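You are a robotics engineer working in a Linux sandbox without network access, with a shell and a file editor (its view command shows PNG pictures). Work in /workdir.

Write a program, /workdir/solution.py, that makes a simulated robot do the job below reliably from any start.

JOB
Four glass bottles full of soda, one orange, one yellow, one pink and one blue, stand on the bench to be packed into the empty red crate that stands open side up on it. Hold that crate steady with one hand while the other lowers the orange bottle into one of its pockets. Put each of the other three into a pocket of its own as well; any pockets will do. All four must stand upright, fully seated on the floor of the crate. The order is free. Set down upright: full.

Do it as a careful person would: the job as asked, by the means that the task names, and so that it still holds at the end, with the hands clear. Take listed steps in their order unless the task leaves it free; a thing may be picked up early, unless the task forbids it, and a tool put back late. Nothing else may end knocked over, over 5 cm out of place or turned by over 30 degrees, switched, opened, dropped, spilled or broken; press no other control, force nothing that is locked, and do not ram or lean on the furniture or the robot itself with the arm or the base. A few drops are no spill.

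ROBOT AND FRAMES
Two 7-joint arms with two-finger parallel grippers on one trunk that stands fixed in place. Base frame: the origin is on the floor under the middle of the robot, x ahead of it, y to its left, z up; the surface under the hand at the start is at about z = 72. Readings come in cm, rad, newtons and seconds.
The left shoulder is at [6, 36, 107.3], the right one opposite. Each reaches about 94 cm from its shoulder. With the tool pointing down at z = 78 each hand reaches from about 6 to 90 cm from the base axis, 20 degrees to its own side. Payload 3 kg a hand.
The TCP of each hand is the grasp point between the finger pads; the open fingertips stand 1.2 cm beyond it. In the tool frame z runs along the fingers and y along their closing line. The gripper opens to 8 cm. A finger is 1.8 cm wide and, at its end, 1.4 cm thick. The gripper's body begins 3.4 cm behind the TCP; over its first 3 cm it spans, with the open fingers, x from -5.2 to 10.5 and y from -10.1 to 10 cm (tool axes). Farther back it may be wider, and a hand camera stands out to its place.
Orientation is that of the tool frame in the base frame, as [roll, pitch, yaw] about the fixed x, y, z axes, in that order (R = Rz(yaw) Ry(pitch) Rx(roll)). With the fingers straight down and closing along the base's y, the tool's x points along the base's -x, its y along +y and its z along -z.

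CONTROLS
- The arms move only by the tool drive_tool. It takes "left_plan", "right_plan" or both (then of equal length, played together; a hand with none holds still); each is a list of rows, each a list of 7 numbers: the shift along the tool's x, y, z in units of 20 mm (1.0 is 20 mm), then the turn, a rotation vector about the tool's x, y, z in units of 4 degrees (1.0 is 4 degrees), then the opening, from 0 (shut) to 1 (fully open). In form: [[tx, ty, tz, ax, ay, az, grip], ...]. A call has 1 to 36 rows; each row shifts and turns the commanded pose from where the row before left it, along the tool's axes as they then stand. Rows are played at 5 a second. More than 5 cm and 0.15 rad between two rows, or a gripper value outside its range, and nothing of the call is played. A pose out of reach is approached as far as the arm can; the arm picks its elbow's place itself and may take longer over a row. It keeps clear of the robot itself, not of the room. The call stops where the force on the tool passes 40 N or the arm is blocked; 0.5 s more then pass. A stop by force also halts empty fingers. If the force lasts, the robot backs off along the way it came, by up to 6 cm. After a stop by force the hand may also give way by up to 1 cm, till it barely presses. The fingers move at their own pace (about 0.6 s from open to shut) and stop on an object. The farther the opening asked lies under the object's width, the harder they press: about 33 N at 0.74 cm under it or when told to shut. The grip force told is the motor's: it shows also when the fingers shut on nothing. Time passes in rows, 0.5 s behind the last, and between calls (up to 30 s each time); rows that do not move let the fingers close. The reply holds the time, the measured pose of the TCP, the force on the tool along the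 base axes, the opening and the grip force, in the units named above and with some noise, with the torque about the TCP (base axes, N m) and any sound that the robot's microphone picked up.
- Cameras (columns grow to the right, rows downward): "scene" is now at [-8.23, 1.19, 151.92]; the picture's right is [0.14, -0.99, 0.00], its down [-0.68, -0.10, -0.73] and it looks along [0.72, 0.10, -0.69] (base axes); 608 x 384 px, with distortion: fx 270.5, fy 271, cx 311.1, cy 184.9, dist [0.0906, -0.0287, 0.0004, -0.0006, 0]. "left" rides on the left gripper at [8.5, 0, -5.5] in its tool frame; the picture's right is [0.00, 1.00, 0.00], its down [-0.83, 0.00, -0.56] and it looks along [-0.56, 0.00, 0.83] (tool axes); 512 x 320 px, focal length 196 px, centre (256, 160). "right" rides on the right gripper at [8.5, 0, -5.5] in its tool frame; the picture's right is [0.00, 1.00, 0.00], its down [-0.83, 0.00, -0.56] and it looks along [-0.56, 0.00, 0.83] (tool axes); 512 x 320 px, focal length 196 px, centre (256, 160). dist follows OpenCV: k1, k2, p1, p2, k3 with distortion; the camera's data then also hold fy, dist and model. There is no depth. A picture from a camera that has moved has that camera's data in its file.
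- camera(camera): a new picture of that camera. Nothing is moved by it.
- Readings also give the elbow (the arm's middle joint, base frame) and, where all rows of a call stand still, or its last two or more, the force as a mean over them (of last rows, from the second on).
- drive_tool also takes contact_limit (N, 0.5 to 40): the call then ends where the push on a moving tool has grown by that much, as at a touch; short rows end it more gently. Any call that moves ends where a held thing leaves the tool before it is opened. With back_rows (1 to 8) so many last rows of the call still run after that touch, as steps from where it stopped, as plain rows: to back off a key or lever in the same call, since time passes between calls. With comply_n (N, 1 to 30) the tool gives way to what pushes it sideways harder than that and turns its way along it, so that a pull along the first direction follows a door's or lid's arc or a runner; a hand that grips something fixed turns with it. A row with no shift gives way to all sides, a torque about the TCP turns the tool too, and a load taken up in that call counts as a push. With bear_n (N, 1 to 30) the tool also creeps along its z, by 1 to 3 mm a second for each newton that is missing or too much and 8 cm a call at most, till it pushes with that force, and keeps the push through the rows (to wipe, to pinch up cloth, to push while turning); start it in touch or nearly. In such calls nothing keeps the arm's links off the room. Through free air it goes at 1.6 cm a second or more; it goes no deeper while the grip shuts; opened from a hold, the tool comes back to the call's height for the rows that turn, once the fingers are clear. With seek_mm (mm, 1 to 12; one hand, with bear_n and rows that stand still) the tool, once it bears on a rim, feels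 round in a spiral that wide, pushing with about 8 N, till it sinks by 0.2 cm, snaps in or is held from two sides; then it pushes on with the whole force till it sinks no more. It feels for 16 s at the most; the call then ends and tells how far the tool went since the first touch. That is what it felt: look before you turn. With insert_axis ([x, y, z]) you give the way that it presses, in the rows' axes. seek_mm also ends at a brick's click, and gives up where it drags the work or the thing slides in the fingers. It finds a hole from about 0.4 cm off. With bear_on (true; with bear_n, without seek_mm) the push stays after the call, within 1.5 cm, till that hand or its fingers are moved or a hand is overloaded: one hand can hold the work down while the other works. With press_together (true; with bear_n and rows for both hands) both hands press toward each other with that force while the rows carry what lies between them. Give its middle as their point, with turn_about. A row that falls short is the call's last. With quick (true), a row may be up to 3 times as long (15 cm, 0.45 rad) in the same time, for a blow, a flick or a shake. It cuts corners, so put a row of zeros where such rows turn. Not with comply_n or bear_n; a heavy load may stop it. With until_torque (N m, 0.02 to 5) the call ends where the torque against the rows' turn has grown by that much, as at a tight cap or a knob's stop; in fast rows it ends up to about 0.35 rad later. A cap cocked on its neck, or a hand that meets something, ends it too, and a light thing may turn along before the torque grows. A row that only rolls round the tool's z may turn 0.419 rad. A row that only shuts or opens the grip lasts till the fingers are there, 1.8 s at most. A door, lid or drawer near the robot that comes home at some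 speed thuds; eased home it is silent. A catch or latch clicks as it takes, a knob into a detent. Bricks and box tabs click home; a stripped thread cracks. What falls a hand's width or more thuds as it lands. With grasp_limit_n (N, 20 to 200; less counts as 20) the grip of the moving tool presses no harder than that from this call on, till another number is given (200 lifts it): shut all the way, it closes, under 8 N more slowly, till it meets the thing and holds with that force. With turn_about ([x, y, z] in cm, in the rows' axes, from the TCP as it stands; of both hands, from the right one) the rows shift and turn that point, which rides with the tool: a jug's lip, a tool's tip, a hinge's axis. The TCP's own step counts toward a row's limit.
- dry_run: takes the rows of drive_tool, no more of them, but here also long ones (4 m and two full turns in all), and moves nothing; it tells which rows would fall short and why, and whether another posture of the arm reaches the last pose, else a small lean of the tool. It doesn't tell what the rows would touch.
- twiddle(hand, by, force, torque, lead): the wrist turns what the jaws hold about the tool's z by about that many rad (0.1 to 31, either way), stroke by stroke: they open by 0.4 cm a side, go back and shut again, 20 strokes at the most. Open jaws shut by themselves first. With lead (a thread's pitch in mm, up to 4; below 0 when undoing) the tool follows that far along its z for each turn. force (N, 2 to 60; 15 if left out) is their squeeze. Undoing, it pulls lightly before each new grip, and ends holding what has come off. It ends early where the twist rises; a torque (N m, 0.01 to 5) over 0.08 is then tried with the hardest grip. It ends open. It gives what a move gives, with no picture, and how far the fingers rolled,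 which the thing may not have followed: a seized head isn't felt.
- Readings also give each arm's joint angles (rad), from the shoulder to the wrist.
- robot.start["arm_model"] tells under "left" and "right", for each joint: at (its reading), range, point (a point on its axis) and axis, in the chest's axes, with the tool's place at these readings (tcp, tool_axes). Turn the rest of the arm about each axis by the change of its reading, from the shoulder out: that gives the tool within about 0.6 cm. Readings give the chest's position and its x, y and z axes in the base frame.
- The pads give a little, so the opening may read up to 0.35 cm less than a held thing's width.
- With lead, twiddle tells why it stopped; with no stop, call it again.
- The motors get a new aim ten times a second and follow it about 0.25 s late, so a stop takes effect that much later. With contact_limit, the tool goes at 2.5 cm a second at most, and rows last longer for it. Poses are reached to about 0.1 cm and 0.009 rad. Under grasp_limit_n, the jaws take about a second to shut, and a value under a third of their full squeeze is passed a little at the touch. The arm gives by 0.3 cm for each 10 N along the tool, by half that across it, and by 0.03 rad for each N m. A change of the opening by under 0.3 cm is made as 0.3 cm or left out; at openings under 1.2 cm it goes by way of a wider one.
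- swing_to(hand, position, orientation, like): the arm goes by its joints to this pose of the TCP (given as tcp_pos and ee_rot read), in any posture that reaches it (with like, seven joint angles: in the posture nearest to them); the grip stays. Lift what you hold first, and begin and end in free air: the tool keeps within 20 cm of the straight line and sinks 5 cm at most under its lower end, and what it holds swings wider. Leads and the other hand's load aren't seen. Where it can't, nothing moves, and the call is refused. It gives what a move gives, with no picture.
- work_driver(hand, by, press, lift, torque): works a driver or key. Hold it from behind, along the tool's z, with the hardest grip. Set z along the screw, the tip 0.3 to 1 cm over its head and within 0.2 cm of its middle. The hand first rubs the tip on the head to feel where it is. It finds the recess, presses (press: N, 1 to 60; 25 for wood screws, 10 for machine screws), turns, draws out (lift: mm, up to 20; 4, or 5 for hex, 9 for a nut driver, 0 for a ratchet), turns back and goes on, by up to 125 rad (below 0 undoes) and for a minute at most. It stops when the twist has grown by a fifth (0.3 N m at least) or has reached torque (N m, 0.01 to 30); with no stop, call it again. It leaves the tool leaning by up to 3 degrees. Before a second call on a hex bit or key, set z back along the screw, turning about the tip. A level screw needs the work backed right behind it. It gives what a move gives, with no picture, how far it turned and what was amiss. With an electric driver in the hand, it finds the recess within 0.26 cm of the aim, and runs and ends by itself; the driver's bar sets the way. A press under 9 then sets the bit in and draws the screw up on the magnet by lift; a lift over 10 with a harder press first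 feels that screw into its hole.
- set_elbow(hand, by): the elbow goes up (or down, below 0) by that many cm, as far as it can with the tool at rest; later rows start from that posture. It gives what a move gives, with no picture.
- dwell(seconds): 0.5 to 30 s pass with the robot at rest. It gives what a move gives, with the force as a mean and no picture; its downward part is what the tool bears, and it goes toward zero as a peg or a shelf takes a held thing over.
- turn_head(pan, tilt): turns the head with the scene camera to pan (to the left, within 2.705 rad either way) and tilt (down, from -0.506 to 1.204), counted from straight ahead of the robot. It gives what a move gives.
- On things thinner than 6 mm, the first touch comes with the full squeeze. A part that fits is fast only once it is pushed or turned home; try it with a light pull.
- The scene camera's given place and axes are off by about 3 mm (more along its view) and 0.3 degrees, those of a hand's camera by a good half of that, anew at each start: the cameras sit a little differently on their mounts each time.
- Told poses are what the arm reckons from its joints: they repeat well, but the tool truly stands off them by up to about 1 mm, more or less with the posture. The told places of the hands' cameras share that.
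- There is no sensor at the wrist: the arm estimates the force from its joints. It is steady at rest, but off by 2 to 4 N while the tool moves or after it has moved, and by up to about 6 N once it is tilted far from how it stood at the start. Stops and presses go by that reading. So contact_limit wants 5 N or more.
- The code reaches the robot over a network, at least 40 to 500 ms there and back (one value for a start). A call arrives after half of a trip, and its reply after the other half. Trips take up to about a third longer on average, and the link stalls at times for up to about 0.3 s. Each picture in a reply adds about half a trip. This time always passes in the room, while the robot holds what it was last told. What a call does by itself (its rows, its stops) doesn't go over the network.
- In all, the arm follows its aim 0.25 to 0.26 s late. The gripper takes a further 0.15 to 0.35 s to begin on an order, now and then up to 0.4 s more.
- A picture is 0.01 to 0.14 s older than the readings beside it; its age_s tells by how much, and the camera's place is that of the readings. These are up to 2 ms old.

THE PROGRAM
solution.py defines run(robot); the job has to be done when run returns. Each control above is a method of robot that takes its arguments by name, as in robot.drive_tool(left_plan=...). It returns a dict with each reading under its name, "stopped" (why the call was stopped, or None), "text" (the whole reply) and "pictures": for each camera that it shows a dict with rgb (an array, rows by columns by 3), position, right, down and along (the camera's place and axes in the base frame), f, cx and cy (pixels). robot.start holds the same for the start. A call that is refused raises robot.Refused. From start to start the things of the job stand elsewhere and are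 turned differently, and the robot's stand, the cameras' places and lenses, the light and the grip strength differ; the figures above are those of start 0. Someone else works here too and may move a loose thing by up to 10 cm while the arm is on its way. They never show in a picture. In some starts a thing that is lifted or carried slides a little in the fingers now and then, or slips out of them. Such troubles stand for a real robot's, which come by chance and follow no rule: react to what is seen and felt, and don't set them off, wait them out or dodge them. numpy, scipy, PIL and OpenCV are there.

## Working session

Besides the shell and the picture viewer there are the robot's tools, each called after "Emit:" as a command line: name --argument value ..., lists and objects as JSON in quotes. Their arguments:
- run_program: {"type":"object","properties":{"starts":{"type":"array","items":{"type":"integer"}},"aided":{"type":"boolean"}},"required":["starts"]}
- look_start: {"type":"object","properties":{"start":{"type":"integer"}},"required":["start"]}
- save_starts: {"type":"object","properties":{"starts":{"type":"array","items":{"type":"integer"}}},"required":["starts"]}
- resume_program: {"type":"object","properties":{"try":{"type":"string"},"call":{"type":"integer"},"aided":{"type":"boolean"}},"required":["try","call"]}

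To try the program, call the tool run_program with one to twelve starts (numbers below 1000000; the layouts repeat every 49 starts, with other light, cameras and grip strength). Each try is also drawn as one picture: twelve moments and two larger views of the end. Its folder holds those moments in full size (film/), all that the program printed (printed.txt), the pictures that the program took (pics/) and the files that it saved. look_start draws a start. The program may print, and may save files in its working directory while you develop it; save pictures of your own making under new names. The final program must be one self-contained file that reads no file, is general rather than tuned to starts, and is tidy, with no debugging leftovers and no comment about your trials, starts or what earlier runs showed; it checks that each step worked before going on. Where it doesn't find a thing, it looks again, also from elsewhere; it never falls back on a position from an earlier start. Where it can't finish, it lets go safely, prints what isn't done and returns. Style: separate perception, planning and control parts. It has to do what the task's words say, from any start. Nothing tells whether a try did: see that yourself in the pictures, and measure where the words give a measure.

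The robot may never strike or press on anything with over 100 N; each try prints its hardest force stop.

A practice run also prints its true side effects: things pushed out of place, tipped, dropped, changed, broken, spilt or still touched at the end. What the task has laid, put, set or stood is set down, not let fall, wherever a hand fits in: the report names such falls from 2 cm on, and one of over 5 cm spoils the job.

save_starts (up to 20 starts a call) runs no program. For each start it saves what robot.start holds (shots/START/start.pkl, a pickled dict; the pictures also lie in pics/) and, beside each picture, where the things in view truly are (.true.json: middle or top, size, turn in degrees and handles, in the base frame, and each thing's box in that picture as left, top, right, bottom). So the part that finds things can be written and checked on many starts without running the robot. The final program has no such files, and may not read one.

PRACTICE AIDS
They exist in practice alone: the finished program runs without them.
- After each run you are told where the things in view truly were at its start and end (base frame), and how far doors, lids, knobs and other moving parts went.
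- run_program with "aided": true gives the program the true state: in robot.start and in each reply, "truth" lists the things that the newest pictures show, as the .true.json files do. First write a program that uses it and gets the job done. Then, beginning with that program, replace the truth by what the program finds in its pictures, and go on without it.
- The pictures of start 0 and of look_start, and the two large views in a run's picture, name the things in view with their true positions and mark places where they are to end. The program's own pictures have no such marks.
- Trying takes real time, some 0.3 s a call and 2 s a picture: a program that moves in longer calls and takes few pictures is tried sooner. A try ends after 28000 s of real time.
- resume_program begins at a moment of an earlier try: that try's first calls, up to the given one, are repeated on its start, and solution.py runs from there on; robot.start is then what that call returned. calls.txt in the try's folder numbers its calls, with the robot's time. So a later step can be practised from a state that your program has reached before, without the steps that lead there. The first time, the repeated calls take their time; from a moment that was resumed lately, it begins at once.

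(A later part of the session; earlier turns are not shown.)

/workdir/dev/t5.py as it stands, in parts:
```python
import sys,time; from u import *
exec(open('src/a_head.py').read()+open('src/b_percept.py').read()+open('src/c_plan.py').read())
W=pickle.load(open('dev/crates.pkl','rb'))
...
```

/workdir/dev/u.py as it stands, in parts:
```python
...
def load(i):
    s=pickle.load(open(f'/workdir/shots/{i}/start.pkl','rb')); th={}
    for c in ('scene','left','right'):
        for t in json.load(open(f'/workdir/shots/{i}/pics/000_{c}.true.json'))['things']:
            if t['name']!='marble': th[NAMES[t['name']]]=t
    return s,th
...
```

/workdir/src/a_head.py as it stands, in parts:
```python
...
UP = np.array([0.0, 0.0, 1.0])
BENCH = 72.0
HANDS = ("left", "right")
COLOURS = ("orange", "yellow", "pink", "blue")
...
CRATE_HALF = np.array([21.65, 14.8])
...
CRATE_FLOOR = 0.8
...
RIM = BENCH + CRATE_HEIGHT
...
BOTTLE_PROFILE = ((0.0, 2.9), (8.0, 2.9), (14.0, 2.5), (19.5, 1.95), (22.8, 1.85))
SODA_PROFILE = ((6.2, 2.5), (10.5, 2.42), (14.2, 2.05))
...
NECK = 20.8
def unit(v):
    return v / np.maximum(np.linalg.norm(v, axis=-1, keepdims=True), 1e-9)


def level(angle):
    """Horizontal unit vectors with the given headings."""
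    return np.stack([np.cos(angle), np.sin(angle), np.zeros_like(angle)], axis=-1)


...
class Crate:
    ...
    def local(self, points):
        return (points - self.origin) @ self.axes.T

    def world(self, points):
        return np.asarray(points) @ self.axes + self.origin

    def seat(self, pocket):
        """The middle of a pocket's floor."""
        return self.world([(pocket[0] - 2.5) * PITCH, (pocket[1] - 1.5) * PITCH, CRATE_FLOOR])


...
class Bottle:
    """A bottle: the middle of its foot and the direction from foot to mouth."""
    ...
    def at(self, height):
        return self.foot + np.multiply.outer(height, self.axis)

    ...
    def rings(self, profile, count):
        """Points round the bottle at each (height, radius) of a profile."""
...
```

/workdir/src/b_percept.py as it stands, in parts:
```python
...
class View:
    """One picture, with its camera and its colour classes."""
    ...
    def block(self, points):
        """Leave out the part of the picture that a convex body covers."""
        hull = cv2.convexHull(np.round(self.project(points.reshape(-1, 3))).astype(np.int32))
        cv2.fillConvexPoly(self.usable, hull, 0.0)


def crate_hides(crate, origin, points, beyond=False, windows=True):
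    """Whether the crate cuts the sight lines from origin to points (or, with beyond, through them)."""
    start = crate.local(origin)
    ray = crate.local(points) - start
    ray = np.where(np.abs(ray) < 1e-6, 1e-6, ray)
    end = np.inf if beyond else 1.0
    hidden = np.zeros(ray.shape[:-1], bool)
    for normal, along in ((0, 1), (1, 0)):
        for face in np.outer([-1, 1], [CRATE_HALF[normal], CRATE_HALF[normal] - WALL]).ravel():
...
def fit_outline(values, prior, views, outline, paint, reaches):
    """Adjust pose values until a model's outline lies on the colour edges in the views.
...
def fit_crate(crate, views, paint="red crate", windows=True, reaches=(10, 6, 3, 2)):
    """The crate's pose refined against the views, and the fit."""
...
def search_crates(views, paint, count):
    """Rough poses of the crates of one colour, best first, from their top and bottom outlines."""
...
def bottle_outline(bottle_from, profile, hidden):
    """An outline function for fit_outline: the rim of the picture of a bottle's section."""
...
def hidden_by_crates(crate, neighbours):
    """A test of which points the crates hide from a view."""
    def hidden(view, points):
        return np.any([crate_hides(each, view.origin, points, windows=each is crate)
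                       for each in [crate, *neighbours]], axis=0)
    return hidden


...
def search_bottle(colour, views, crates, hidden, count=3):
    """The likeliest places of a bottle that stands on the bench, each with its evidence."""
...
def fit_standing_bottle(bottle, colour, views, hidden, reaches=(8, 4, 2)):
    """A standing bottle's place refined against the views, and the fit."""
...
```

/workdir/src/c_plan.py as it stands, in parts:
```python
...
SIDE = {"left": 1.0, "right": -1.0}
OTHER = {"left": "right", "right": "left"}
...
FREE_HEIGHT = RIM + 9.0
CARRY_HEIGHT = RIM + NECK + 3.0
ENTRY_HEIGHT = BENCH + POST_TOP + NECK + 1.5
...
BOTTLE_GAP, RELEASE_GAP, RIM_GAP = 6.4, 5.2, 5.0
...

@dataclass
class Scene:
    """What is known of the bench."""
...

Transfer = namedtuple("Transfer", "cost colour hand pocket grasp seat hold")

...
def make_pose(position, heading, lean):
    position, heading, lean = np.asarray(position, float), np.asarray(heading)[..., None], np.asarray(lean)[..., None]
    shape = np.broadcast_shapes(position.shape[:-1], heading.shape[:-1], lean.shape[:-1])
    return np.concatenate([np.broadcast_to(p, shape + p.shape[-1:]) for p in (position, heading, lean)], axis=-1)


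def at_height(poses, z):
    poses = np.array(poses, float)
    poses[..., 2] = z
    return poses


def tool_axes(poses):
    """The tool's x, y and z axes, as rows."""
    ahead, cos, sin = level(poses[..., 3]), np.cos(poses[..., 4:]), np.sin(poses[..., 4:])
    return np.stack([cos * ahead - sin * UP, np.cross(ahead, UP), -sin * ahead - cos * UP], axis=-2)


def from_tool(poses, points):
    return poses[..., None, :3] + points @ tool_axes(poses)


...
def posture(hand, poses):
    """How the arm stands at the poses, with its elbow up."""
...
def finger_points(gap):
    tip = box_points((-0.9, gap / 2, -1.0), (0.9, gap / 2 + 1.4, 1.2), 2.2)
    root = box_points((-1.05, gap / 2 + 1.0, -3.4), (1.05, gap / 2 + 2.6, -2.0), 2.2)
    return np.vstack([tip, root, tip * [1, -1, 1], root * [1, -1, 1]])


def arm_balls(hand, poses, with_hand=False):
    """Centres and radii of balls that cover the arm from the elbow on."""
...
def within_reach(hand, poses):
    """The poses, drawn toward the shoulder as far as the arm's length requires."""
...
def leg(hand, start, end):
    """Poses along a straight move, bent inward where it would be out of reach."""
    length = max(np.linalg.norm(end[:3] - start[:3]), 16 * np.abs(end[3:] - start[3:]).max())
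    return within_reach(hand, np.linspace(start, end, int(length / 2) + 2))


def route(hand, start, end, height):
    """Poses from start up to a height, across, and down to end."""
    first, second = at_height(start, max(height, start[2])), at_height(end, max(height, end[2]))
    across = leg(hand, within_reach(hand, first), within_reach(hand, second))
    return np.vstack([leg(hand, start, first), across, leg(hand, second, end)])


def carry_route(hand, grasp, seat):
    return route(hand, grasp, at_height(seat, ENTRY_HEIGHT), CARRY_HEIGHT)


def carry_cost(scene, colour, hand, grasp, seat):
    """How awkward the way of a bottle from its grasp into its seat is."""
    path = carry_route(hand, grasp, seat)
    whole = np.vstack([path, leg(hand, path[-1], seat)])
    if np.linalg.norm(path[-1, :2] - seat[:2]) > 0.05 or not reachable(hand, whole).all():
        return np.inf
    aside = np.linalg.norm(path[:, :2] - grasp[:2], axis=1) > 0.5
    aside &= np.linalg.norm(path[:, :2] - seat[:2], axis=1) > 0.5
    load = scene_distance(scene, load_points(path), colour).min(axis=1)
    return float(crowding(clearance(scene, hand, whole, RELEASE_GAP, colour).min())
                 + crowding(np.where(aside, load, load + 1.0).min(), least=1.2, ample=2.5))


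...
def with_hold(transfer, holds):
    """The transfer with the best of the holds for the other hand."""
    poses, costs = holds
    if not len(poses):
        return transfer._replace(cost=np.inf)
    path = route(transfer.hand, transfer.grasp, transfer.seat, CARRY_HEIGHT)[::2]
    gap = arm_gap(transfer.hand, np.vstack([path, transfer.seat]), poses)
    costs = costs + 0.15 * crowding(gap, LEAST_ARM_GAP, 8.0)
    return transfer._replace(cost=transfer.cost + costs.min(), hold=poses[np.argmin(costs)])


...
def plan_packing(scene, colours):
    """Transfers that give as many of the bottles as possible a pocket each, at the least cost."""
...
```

```bash
cd /workdir; python3 - <<'E'
p='src/c_plan.py'; s=open(p).read()
s=s.replace('''    """Poses from start up to a height, across, and down to end."""''','''    """Three legs: from start up to a height, across, and down to end."""''')
s=s.replace("return np.vstack([leg(hand, start, first), across, leg(hand, second, end)])","return [leg(hand, start, first), across, leg(hand, second, end)]")
s=s.replace('''def carry_route(hand, grasp, seat):
    return route(hand, grasp, at_height(seat, ENTRY_HEIGHT), CARRY_HEIGHT)


''','')
s=s.replace("path = carry_route(hand, grasp, seat)","path = np.vstack(route(hand, grasp, at_height(seat, ENTRY_HEIGHT), CARRY_HEIGHT))")
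s=s.replace("path = route(transfer.hand, transfer.grasp, transfer.seat, CARRY_HEIGHT)[::2]","path = np.vstack(route(transfer.hand, transfer.grasp, transfer.seat, CARRY_HEIGHT))[::2]")
open(p,'w').write(s)
p='src/b_percept.py'; s=open(p).read()
s=s.replace('''        cv2.fillConvexPoly(self.usable, hull, 0.0)
''','''        cv2.fillConvexPoly(self.usable, hull, 0.0)

    def block_balls(self, centres, radii):
        """Leave out the parts of the picture that balls in front of the camera cover."""
        angle = np.linspace(0, 2 * np.pi, 12, endpoint=False)[:, None]
        for centre, radius in zip(centres, radii):
            if (centre - self.origin) @ self.axes[2] > radius:
                ray = unit(centre - self.origin)
                side = unit(np.cross(ray, self.axes[1]))
                self.block(centre + radius * (np.cos(angle) * side + np.sin(angle) * np.cross(ray, side)))
''')
s+='''def fit_held_bottle(bottle, heading, colour, view):
    """The pose of a bottle that hangs in the jaws, refined against that hand's view, and the fit."""
    axes = np.array([level(heading), level(heading + np.pi / 2), UP])

    def bottle_from(values):
        axis = unit(bottle.axis + values[3:] @ axes[:2])
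        return Bottle(bottle.at(NECK) + values[:3] @ axes - NECK * axis, axis)

    outline = bottle_outline(bottle_from, SODA_PROFILE, lambda _, points: np.zeros(len(points), bool))
    fit = fit_outline(np.zeros(5), [0.25, 0.15, 0.6, 0.05, 0.02], [view], outline, colour, (12, 8, 4, 2))
    return bottle_from(fit.values), fit


'''
open(p,'w').write(s)
E
cat > src/d_control.py <<'E'
# ---------------------------------------------------------------------------
# Control
# ---------------------------------------------------------------------------

FULL_GAP = 8.0
TOUCH_FORCE = 8.0
NECK_WIDTHS, WALL_WIDTHS = (3.0, 4.4), (0.4, 1.5)
LOOKOUTS = ((42.0, 46.0, 134.0), (56.0, 28.0, 128.0), (60.0, 48.0, 126.0), (38.0, 20.0, 130.0), (36.0, 60.0, 126.0))


class Setback(Exception):
    """A step didn't go as planned."""


class Arms:
    """Moves the hands along paths and takes pictures."""

    def __init__(self, robot):
        self.robot = robot
        self.readings = robot.start
        self.opening = {hand: self.width(hand) / FULL_GAP for hand in HANDS}

    def width(self, hand):
        return self.readings[f"{hand}_grip_width"]

    def frame(self, hand):
        """The TCP and the tool's axes, as rows."""
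        axes = Rotation.from_euler("xyz", self.readings[f"{hand}_ee_rot"]).as_matrix().T
        return np.array(self.readings[f"{hand}_tcp_pos"], float), axes

    def pose(self, hand):
        """The hand's pose, its heading counted in the way that the wrist is wound."""
        position, (x, y, z) = self.frame(hand)
        pose = make_pose(position, np.arctan2(y[0], -y[1]), np.arctan2(-x[2], -z[2]))
        unwound = self.readings[f"{hand}_joint angles"][6] - posture(hand, pose).roll
        pose[3] += SIDE[hand] * 2 * np.pi * np.round(unwound / (2 * np.pi))
        return pose

    def play(self, hand, rows, **options):
        """Play rows; the reason why they were stopped, or None."""
        for first in range(0, len(rows), 36):
            self.readings = self.robot.drive_tool(**{f"{hand}_plan": rows[first:first + 36]}, **options)
            if self.readings["stopped"]:
                return self.readings["stopped"]
        return None

    def rows_through(self, hand, poses):
        position, axes = self.frame(hand)
        rows = []
        for pose in poses:
            turn = Rotation.from_matrix(axes @ tool_axes(pose).T).as_rotvec(degrees=True)
            rows.append([*(axes @ (pose[:3] - position) / 2).tolist(), *(turn / 4).tolist(), self.opening[hand]])
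            position, axes = pose[:3], tool_axes(pose)
        return rows

    def spaced(self, hand, path, step, eased):
        """Poses along a path from where the hand is, a row apart."""
        path = np.vstack([self.pose(hand), path[1:]])
        change = np.diff(path, axis=0)
        lengths = np.maximum(np.linalg.norm(change[:, :3], axis=1), 28 * np.linalg.norm(change[:, 3:], axis=1))
        along = np.r_[0, np.cumsum(lengths + 1e-6)]
        count = int(along[-1] / step) + 1
        speeds = np.minimum(np.minimum(np.arange(count + 4), np.arange(count + 4)[::-1]) + 1, 5.0 if count > 1 else 1.0)
        speeds = np.minimum(speeds, 3.0) if eased and along[-1] > 1 else np.ones(count)
        wanted = np.cumsum(speeds) / speeds.sum() * along[-1]
        return np.stack([np.interp(wanted, along, column) for column in path.T], axis=1)

    def follow(self, hand, path, step=3.5):
        """Move through free air."""
        if np.abs((path - self.pose(hand)) * [1, 1, 1, 20, 20]).max() < 0.08:
            return
        stopped = self.play(hand, self.rows_through(hand, self.spaced(hand, path, step, eased=True)))
        if stopped or np.linalg.norm(self.pose(hand)[:3] - path[-1, :3]) > 1.0:
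            raise Setback(f"the {hand} hand didn't get through: {stopped}")

    def feel(self, hand, path, force=TOUCH_FORCE, step=0.5):
        """Move slowly until something is touched; whether it was."""
        poses = self.spaced(hand, path, step, eased=False)
        for first in range(0, len(poses), 36):
            if self.play(hand, self.rows_through(hand, poses[first:first + 36]), contact_limit=force):
                return True
        return False

    def straight(self, hand, pose):
        return leg(hand, self.pose(hand), pose)

    def travel(self, hand, pose, height=FREE_HEIGHT):
        """Move an empty hand over the crates to a pose."""
        for path in route(hand, self.pose(hand), pose, height):
            self.follow(hand, path)

    def set_gap(self, hand, gap):
        self.opening[hand] = gap / FULL_GAP
        self.play(hand, [[0.0] * 6 + [self.opening[hand]]])

    def grips(self, hand, widths):
        return self.opening[hand] == 0 and widths[0] < self.width(hand) < widths[1]

    def view(self, camera, picture=None):
        """A camera's view, without the parts that the robot itself covers."""
        view = View(picture or self.robot.camera(camera=camera)["pictures"][camera])
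        for hand in HANDS:
            pose = self.pose(hand)
            if hand == camera:
                for finger in np.split(finger_points(self.width(hand) - 0.6) * [1.3, 1.15, 1.1], 4):
                    view.block(from_tool(pose, finger))
                fingers = finger_points(self.width(hand)) * [1.3, 1.15, 1.1]
                for finger in np.split(fingers, 2):
                    view.block(from_tool(pose, finger))
            else:
                centres, radii = arm_balls(hand, pose, with_hand=True)
                view.block_balls(centres, radii + 1.0)
        return view


class Packer:
    """Does the job, step by step, and checks each step."""

    def __init__(self, robot):
        self.arms = Arms(robot)
        self.scene = None

    # --- looking -----------------------------------------------------------

    def look_around(self):
        return [self.arms.view(camera) for camera in ("scene", *HANDS)]

    def go_to_lookout(self, hand, index=0):
        x, y, z = LOOKOUTS[index]
        if self.arms.pose(hand)[2] < FREE_HEIGHT:
            self.arms.follow(hand, self.arms.straight(hand, at_height(self.arms.pose(hand), FREE_HEIGHT)))
        self.arms.follow(hand, self.arms.straight(hand, make_pose([x, y * SIDE[hand], z], np.pi, -0.12)))

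    def survey(self, views=()):
        """Find the crate and all the bottles, from more and more places until all are found."""
        views = list(views)
        for index in range(len(LOOKOUTS)):
            for hand in HANDS:
                self.go_to_lookout(hand, index)
            views += self.look_around()
            self.scene = read_scene(views, self.scene)
            if self.scene and len(self.scene.bottles) == len(COLOURS) and index > 0:
                break
        for hand in HANDS:
            self.go_to_lookout(hand)
        if not self.scene:
            raise Setback("the empty red crate wasn't found")

    def check_unmoved(self, colour):
        """Look at the bench again; a setback if the crate or the bottle is no longer where it was."""
        crate, bottle = self.scene.crate, self.scene.bottles[colour]
        self.scene = track_scene(self.look_around(), self.scene)
        if colour not in self.scene.bottles:
            raise Setback(f"the {colour} bottle is no longer in sight")
        if np.linalg.norm(self.scene.bottles[colour].foot - bottle.foot) > 2.0:
            raise Setback(f"the {colour} bottle isn't where it was")
        if crate_shift(crate, self.scene.crate) > 1.2:
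            raise Setback("the crate isn't where it was")

    def refit_bottle(self, hand, colour):
        """Measure a standing bottle with the hand's own camera."""
        hidden = hidden_by_crates(self.scene.crate, self.scene.neighbours)
        bottle, fit = fit_standing_bottle(self.scene.bottles[colour], colour, [self.arms.view(hand)], hidden,
                                          (14, 8, 4, 2))
        if fit.support < 0.4:
            raise Setback(f"the {colour} bottle isn't under the hand")
        self.scene.bottles[colour] = bottle
        return bottle

    # --- holding the crate -------------------------------------------------

    def hold_crate(self, hand, pose):
        arms, planned = self.arms, self.scene.crate
        arms.set_gap(hand, RIM_GAP)
        arms.travel(hand, within_reach(hand, at_height(pose, FREE_HEIGHT)))
        self.scene = track_scene(self.look_around(), self.scene)
        if crate_shift(planned, self.scene.crate) > 1.2:
            raise Setback("the crate isn't where it was")
        pose = carried_along(pose, planned, self.scene.crate)
        arms.follow(hand, arms.straight(hand, at_height(pose, RIM + 3.5)))
        if arms.feel(hand, arms.straight(hand, pose)):
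            raise Setback("the hand met something on its way to the rim")
        arms.set_gap(hand, 0.0)
        if not arms.grips(hand, WALL_WIDTHS):
            raise Setback("the jaws didn't close on the rim")

    def let_go(self, hand, gap):
        """Open the jaws and draw the hand up clear."""
        arms = self.arms
        if arms.opening[hand] == 0:
            arms.set_gap(hand, gap)
        if arms.pose(hand)[2] < FREE_HEIGHT - 1:
            arms.follow(hand, arms.straight(hand, at_height(arms.pose(hand), FREE_HEIGHT)), step=2.0)

    # --- moving a bottle ---------------------------------------------------

    def grasp(self, hand, colour, planned):
        arms = self.arms

        def target(rise=0.0):
            return make_pose(self.scene.bottles[colour].at(NECK + rise), *planned[3:])

        self.refit_bottle(hand, colour)
        arms.follow(hand, arms.straight(hand, within_reach(hand, target(FREE_HEIGHT - BENCH - NECK))))
        if arms.feel(hand, arms.straight(hand, target(5.5)), step=1.0):
            raise Setback("the hand met something on its way to the bottle")
        self.refit_bottle(hand, colour)
        arms.follow(hand, arms.straight(hand, target(5.5)))
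        if arms.feel(hand, arms.straight(hand, target())):
            raise Setback("the hand met something at the bottle")
        self.refit_bottle(hand, colour)
        arms.follow(hand, arms.straight(hand, target()))
        arms.set_gap(hand, 0.0)
        if not arms.grips(hand, NECK_WIDTHS):
            raise Setback(f"the jaws didn't close on the {colour} bottle")
        position, axes = arms.frame(hand)
        self.load = Bottle(axes @ (self.scene.bottles[colour].foot - position), axes @ UP)

    def look_at_load(self, hand, colour):
        """Measure how the bottle hangs in the jaws; gives the view with the bottle left out."""
        if not self.arms.grips(hand, NECK_WIDTHS):
            raise Setback(f"the {colour} bottle left the jaws")
        view = self.arms.view(hand)
        position, axes = self.arms.frame(hand)
        bottle = Bottle(position + self.load.foot @ axes, self.load.axis @ axes)
        seen, fit = fit_held_bottle(bottle, self.arms.pose(hand)[3], colour, view)
        if fit.support > 0.4:
            bottle = seen
            self.load = Bottle(axes @ (bottle.foot - position), axes @ bottle.axis)
        view.block(bottle.rings([(z, r + 0.4) for z, r in BOTTLE_PROFILE], 12))
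        return view

    def pose_over(self, pocket, heading, height, offset=(0.0, 0.0)):
        """The pose that has the held bottle upright, its foot at a height over a pocket's floor."""
        pose = make_pose(np.zeros(3), heading, np.arctan2(-self.load.axis[0], -self.load.axis[2]))
        foot = self.scene.crate.seat(pocket) + np.array([*offset, height]) @ self.scene.crate.axes
        pose[:3] = foot - self.load.foot @ tool_axes(pose)
        return pose

    def refit_crate(self, views):
        crate, fit = fit_crate(self.scene.crate, views, reaches=(8, 4, 2))
        if fit.support < 0.45:
            raise Setback("the crate isn't where it was")
        self.scene.crate = crate

    def carry(self, transfer):
        arms, hand, colour = self.arms, transfer.hand, transfer.colour
        over_posts = ENTRY_HEIGHT - BENCH - NECK - CRATE_FLOOR
        arms.follow(hand, arms.straight(hand, at_height(arms.pose(hand), BENCH + NECK + 2.5)), step=1.0)
        self.look_at_load(hand, colour)
        up, across, _ = route(hand, arms.pose(hand), at_height(transfer.seat, ENTRY_HEIGHT), CARRY_HEIGHT)
        arms.follow(hand, up, step=2.5)
        self.look_at_load(hand, colour)
        arms.follow(hand, across, step=2.5)
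        views = [self.look_at_load(hand, colour)]
        self.refit_crate(views)
        entry = self.pose_over(transfer.pocket, transfer.seat[3], over_posts)
        arms.follow(hand, route(hand, arms.pose(hand), entry, 0.0)[2], step=2.0)
        views.append(self.look_at_load(hand, colour))
        self.refit_crate(views)
        arms.follow(hand, arms.straight(hand, self.pose_over(transfer.pocket, transfer.seat[3], over_posts)))

    def insert(self, transfer):
        arms, hand = self.arms, transfer.hand
        ring = [r * level(a)[:2] for r in (0.55, 1.0) for a in np.radians([0, 180, 90, 270, 45, 225, 135, 315])]
        for offset in [(0.0, 0.0), *ring]:
            def over(height):
                return self.pose_over(transfer.pocket, transfer.seat[3], height, offset)

            arms.follow(hand, arms.straight(hand, at_height(over(0.0), arms.pose(hand)[2])))
            touched = (arms.feel(hand, arms.straight(hand, over(1.2)))
                       or arms.feel(hand, arms.straight(hand, over(-1.5)), step=0.2))
            gap = arms.pose(hand)[2] - over(0.0)[2]
            self.look_at_load(hand, transfer.colour)
            if touched and gap < 0.8:
                return
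            arms.follow(hand, arms.straight(hand, at_height(arms.pose(hand), arms.pose(hand)[2] + 1.5)))
        raise Setback(f"the {transfer.colour} bottle doesn't go into its pocket")

    def pack(self, transfer):
        arms, hand, colour = self.arms, transfer.hand, transfer.colour
        self.go_to_lookout(OTHER[hand])
        arms.set_gap(hand, BOTTLE_GAP)
        arms.travel(hand, within_reach(hand, at_height(transfer.grasp, FREE_HEIGHT)))
        self.check_unmoved(colour)
        if transfer.hold is not None:
            self.hold_crate(OTHER[hand], transfer.hold)
        self.grasp(hand, colour, transfer.grasp)
        self.carry(transfer)
        self.insert(transfer)
        self.let_go(hand, RELEASE_GAP)
        self.scene.packed[colour] = transfer.pocket
        self.scene.bottles[colour] = Bottle(self.scene.crate.seat(transfer.pocket))
        self.refit_bottle(hand, colour)
        if transfer.hold is not None:
            self.go_to_lookout(hand)
            self.let_go(OTHER[hand], RIM_GAP)
        print(f"The {colour} bottle stands in pocket {transfer.pocket}.")

    def pack_all(self):
        self.survey([self.arms.view(camera, picture) for camera, picture in self.arms.readings["pictures"].items()])
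        plan = []
        for _ in range(8):
            left = [colour for colour in COLOURS if colour not in self.scene.packed and colour in self.scene.bottles]
            if not left:
                break
            plan = plan or plan_packing(self.scene, left)
            try:
                self.pack(plan.pop(0))
            except Setback as setback:
                print(f"Setback: {setback}.")
                plan = []
                if any(self.arms.grips(hand, NECK_WIDTHS) for hand in HANDS):
                    return
                for hand in HANDS:
                    self.let_go(hand, RELEASE_GAP)
                self.survey()
        for hand in HANDS:
            self.go_to_lookout(hand)


def run(robot):
    Packer(robot).pack_all()
E
cat > src/b2_scene.py <<'E'
def crate_shift(before, after):
    """How far the crate's corners lie from where they were."""
    corners = np.array([[1, 1, 0], [1, -1, 0], [-1, 1, 0], [-1, -1, 0]]) * np.r_[CRATE_HALF, 0]
    return float(np.linalg.norm(after.world(corners) - before.world(corners), axis=1).max())


def find_crates(views):
    """The red crate to pack (or None) and the other crates on the bench."""
    red, others = [], []
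    for paint, found in (("red crate", red), ("orange crate", others)):
        for rough, score in search_crates(views, paint, 3):
            crate, fit = fit_crate(rough, views, paint, windows=paint == "red crate")
            if score * fit.support > 0.14:
                found.append(crate)
    between_arms = [crate for crate in red if abs(crate.y) < 36]
    target = min(between_arms, key=lambda crate: np.hypot(crate.x, crate.y), default=None)
    return target, [crate for crate in red if crate is not target] + others


def find_bottle(colour, views, scene):
    """The bottle of a colour on the bench, or None."""
    hidden = hidden_by_crates(scene.crate, scene.neighbours)
    best, best_score = None, 0.2
    for rough, evidence in search_bottle(colour, views, [scene.crate, *scene.neighbours], hidden):
        bottle, fit = fit_standing_bottle(rough, colour, views, hidden, (4, 2))
        if evidence * fit.support > best_score:
            best, best_score = bottle, evidence * fit.support
    return best


def with_crate(scene, crate):
    """The scene with the crate, and the bottles in it, at a new pose."""
    crate.yaw += np.pi * np.round((scene.crate.yaw - crate.yaw) / np.pi)
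    seated = {colour: Bottle(crate.seat(pocket)) for colour, pocket in scene.packed.items()}
    return Scene(crate, scene.neighbours, {**scene.bottles, **seated}, scene.packed)


def read_scene(views, known):
    """The scene as the views show it; of what is known, only the packed bottles are kept."""
    crate, neighbours = find_crates(views)
    if crate is None:
        return None
    scene = with_crate(Scene(known.crate, neighbours, {}, known.packed), crate) if known else Scene(crate, neighbours)
    for colour in COLOURS:
        bottle = None if colour in scene.packed else find_bottle(colour, views, scene)
        if bottle:
            scene.bottles[colour] = bottle
    return scene


def track_scene(views, scene):
    """The scene brought up to date with new views."""
    crate, fit = fit_crate(scene.crate, views)
    if fit.support < 0.5:
        crate = find_crates(views)[0] or scene.crate
    scene = with_crate(scene, crate)
    for colour in COLOURS:
        bottle = None if colour in scene.packed else find_bottle(colour, views, scene)
        if bottle:
            scene.bottles[colour] = bottle
    return scene


E
python3 - <<'E'
p='/workdir/src/c_plan.py'; s=open(p).read()
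a=s.index('@dataclass\nclass Scene'); b=s.index('Transfer = namedtuple')
sc=s[a:b]; s=s[:a].rstrip('\n')+'\n\n'+s[b:]
s+='''def carried_along(pose, before, after):
    """A pose planned for the crate at one place, for the crate at another."""
    return make_pose(after.world(before.local(pose[:3])), pose[3] + after.yaw - before.yaw, pose[4])


'''
open(p,'w').write(s)
open('/workdir/src/a_head.py','a').write(sc)
E
cat > dev/dbg.py <<'E'


# ---- development wrapper ----
import pickle as _pk, time as _tm, traceback as _tb
np.set_printoptions(precision=2,suppress=True,linewidth=220)
_NAMES={'spare crate':'crate','full orange soda':'orange','full lemon soda':'yellow','full rose soda':'pink','full blueberry soda':'blue'}
class _Proxy:
    def __init__(s,r):
        s._r=r; s.start=r.start; s.Refused=r.Refused; s.log=[]; s.truth={}; s.n=0; s.last=r.start; s.where=''
        s._t(r.start)
        for c,p in r.start.get('pictures',{}).items(): s._pic(c,p)
    def _t(s,o):
        for t in o.get('truth',[]) or []:
            if t['name'] in _NAMES: s.truth[_NAMES[t['name']]]=t
    def _pic(s,c,p):
        p=dict(p); p['png']=cv2.imencode('.png',p.pop('rgb'))[1]
        s.log.append(dict(n=s.n,cam=c,pic=p,truth=dict(s.truth),where=s.where,state={k:v for k,v in s.last.items() if k not in('pictures','truth','text')}))
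    def __getattr__(s,name):
        def f(**k):
            o=getattr(s._r,name)(**k); s.n+=1; s._t(o)
            st=[x.name for x in _tb.extract_stack()[:-1] if not x.name.startswith(('_','<')) and x.name not in('f','g','run','play','pack_all','view')]
            s.where='/'.join(st[-4:])
            if name=='camera': s._pic(k['camera'],o['pictures'][k['camera']])
            elif name!='dry_run':
                s.last=o; h='left' if 'left_plan' in k or k.get('hand')=='left' else 'right'
                extra={a:b for a,b in o.items() if 'sound' in a or 'heard' in a}
                print(f"  #{s.n} t{o['t']} {s.where} {h[0]} n{len(k.get(h+'_plan',[]))} {o[h+'_tcp_pos']} F{o[h+'_contact_force']} w{o[h+'_grip_width']} q7 {o[h+'_joint angles'][6]}",o['stopped'] or '',extra or '')
            return o
        return f
_P=None
def _wrap(name,show):
    fn=globals()[name]
    def g(*a,**k):
        t=_tm.process_time(); o=fn(*a,**k); m=show(a,o)
        if m: print(f'   >{name} {m} [{_tm.process_time()-t:.1f}s]')
        return o
    globals()[name]=g
def _berr(c,b):
    t=_P.truth.get(c)
    return '' if not t else f" err {b.at(11.4)-t['centre']} ttilt {t['tilt']}"
def _cerr(c):
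    t=_P.truth.get('crate')
    return '' if not t else f" err {np.array([c.x,c.y])-t['centre'][:2]} {(np.degrees(c.yaw)-t['yaw']+90)%180-90:.1f}"
def _caller(): return _tb.extract_stack()[-4].name
_wrap('fit_crate',lambda a,o: _caller()!='find_crates' and f"{o[0].x:.2f} {o[0].y:.2f} {np.degrees(o[0].yaw):.1f} sup {o[1].support:.2f} sp {o[1].spread[:2]}"+_cerr(o[0]))
_wrap('fit_standing_bottle',lambda a,o: _caller()!='find_bottle' and f"{a[1]} {o[0].foot} sup {o[1].support:.2f} sp {o[1].spread}"+_berr(a[1],o[0]))
_wrap('find_bottle',lambda a,o: f"{a[0]} {o and o.foot} {o and o.axis}"+(_berr(a[0],o) if o else ''))
_wrap('fit_held_bottle',lambda a,o: f"{a[2]} d {o[1].values[:3]} {np.degrees(o[1].values[3:])} tilt {np.degrees(o[0].tilt):.1f} sup {o[1].support:.2f}"+_berr(a[2],o[0]))
_wrap('find_crates',lambda a,o: str([c and (round(float(c.x),1),round(float(c.y),1),round(float(np.degrees(c.yaw)),1)) for c in [o[0],*o[1]]]))
_wrap('plan_packing',lambda a,o: ' '.join(f"|{t.colour} {t.hand} c{t.cost:.1f} {t.pocket} h{np.degrees(t.grasp[3]):.0f}>{np.degrees(t.seat[3]):.0f} l{np.degrees(t.grasp[4]):.0f}" for t in o) or 'none')
_run=run
def run(robot):
    global _P
    _P=_Proxy(robot)
    try: _run(_P)
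    finally:
        _pk.dump(_P.log,open('log.pkl','wb')); print('\n'*1+' '*10+'\n'+'.'*1500)
E
cat > dev/build.sh <<'E'
#!/bin/bash
cd /workdir
cat src/a_head.py src/b_percept.py src/b2_scene.py src/c_plan.py src/d_control.py > dev/final.py
if [ "$1" = final ]; then cp dev/final.py solution.py; else cat dev/final.py dev/dbg.py > solution.py; fi
python3 -c "import ast;ast.parse(open('solution.py').read())"; wc -l solution.py
E
chmod +x dev/build.sh; sed -i "s/; print('\\\\n'\*1+.*$//" dev/dbg.py; tail -2 dev/dbg.py; dev/build.sh
```

```text
    finally:
        _pk.dump(_P.log,open('log.pkl','wb'))
1193 solution.py
```

Emit:
run_program --starts '[0]' --aided true

```text
start 0: the program ran to its end; ended at 506 s after 227 calls; force stops 0; side effects: none; picture: runs/006_start0/film.png
truly, at the start (base frame, cm): spare crate middle [59.5, 7.8, 89.5], turned 2.0 degrees; full orange soda middle [48.0, 33.0, 83.4], turned -90.0 degrees; full lemon soda middle [57.3, 42.5, 83.4], turned 26.0 degrees; full rose soda middle [48.0, -28.0, 83.4], turned -90.0 degrees; full blueberry soda middle [63.8, -23.9, 83.4], turned 77.0 degrees
truly, at the end (base frame, cm): spare crate middle [59.5, 7.8, 89.5], turned 2.0 degrees; full orange soda middle [70.1, 11.9, 84.2], turned 30.0 degrees; full lemon soda middle [63.1, 4.6, 84.2], turned 20.0 degrees; full rose soda middle [48.0, -28.0, 83.4], turned -90.0 degrees; full blueberry soda middle [63.8, -23.9, 83.4], turned 77.0 degrees
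truly, parts that move: marble slides from 0 (shut) to 53 (open) mm: 53 at the start, 53 to 53 on the way, 53 at the end
7.95, 127.88] F[0.0, 0.4, 1.0] w6.44 q7 0.154  
   >find_crates [(59.5, 8.0, 1.1), (93.6, -59.7, -16.4), (71.2, 75.2, 73.2)] [1.2s]
   >find_bottle pink [ 48.16 -27.94  72.  ] [0. 0. 1.] err [0.16 0.06 0.  ] ttilt 0 [0.1s]
   >find_bottle blue [ 64.05 -23.9   72.  ] [0. 0. 1.] err [0.25 0.   0.  ] ttilt 0 [0.2s]
  #207 t467.6 survey/go_to_lookout/follow l n11 [41.99, 46.01, 133.99] F[-1.1, 0.2, -1.3] w5.26 q7 -0.044  
  #208 t470.6 survey/go_to_lookout/follow r n11 [42.0, -46.03, 133.99] F[-0.5, 0.7, 3.0] w6.44 q7 -0.175  
   >plan_packing |pink right c1.4 (1, 1) h226>226 l-6 |blue right c1.0 (2, 2) h289>294 l0 [6.2s]
  #209 t477.8 pack/set_gap r n1 [42.02, -46.0, 133.99] F[-0.6, 0.6, 3.0] w6.44 q7 -0.175  
  #210 t480.9 pack/travel/follow r n12 [48.08, -27.91, 115.96] F[-0.2, 0.9, 2.6] w6.44 q7 -0.539  
  #211 t482.0 pack/travel/follow r n1 [48.18, -28.0, 115.97] F[-0.3, -0.1, 0.9] w6.44 q7 -0.553  
   >fit_crate 59.46 7.97 1.4 sup 0.82 sp [0.05 0.05] err [-0.04  0.17] -0.6 [0.1s]
   >find_bottle pink [ 48.5  -27.85  72.  ] [0. 0. 1.] err [0.5  0.15 0.  ] ttilt 0 [0.1s]
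   >find_bottle blue [ 64.07 -23.88  72.  ] [0. 0. 1.] err [0.27 0.02 0.  ] ttilt 0 [0.1s]
   >fit_standing_bottle pink [ 48.59 -27.83  72.  ] sup 0.34 sp [0.18 0.13] err [0.59 0.17 0.  ] ttilt 0 [0.0s]
Setback: the pink bottle isn't under the hand.
  #216 t487.3 survey/go_to_lookout/follow r n12 [42.02, -46.04, 134.03] F[0.0, 0.4, 0.1] w6.44 q7 -0.168  
   >find_crates [(59.6, 7.9, 1.1), (93.8, -59.7, -16.4), (71.1, 75.2, 72.9)] [0.9s]
   >find_bottle pink [ 48.32 -27.97  72.  ] [0. 0. 1.] err [0.32 0.03 0.  ] ttilt 0 [0.1s]
   >find_bottle blue [ 64.18 -23.85  72.  ] [0. 0. 1.] err [0.38 0.05 0.  ] ttilt 0 [0.1s]
  #220 t492.9 survey/go_to_lookout/follow l n11 [55.97, 27.95, 127.89] F[-0.7, -0.9, 0.4] w5.26 q7 0.169  
  #221 t495.9 survey/go_to_lookout/follow r n11 [55.97, -28.0, 127.89] F[0.3, 0.9, 0.5] w6.44 q7 0.157  
   >find_crates [(59.6, 8.0, 1.1), (93.7, -59.7, -16.4), (71.2, 75.2, 73.2)] [1.5s]
   >find_bottle pink [ 48.18 -27.93  72.  ] [0. 0. 1.] err [0.18 0.07 0.  ] ttilt 0 [0.1s]
   >find_bottle blue [ 64.07 -23.9   72.  ] [0. 0. 1.] err [0.27 0.   0.  ] ttilt 0 [0.2s]
  #225 t502.0 survey/go_to_lookout/follow l n11 [41.98, 45.98, 134.06] F[-0.4, 0.4, 0.7] w5.26 q7 -0.042  
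  #226 t505.0 survey/go_to_lookout/follow r n11 [42.06, -46.05, 134.01] F[1.7, 1.8, 1.3] w6.44 q7 -0.173  
  #227 t506.0 go_to_lookout/follow l n1 [42.0, 46.04, 134.04] F[1.3, 0.0, 0.1] w5.26 q7 -0.042
```

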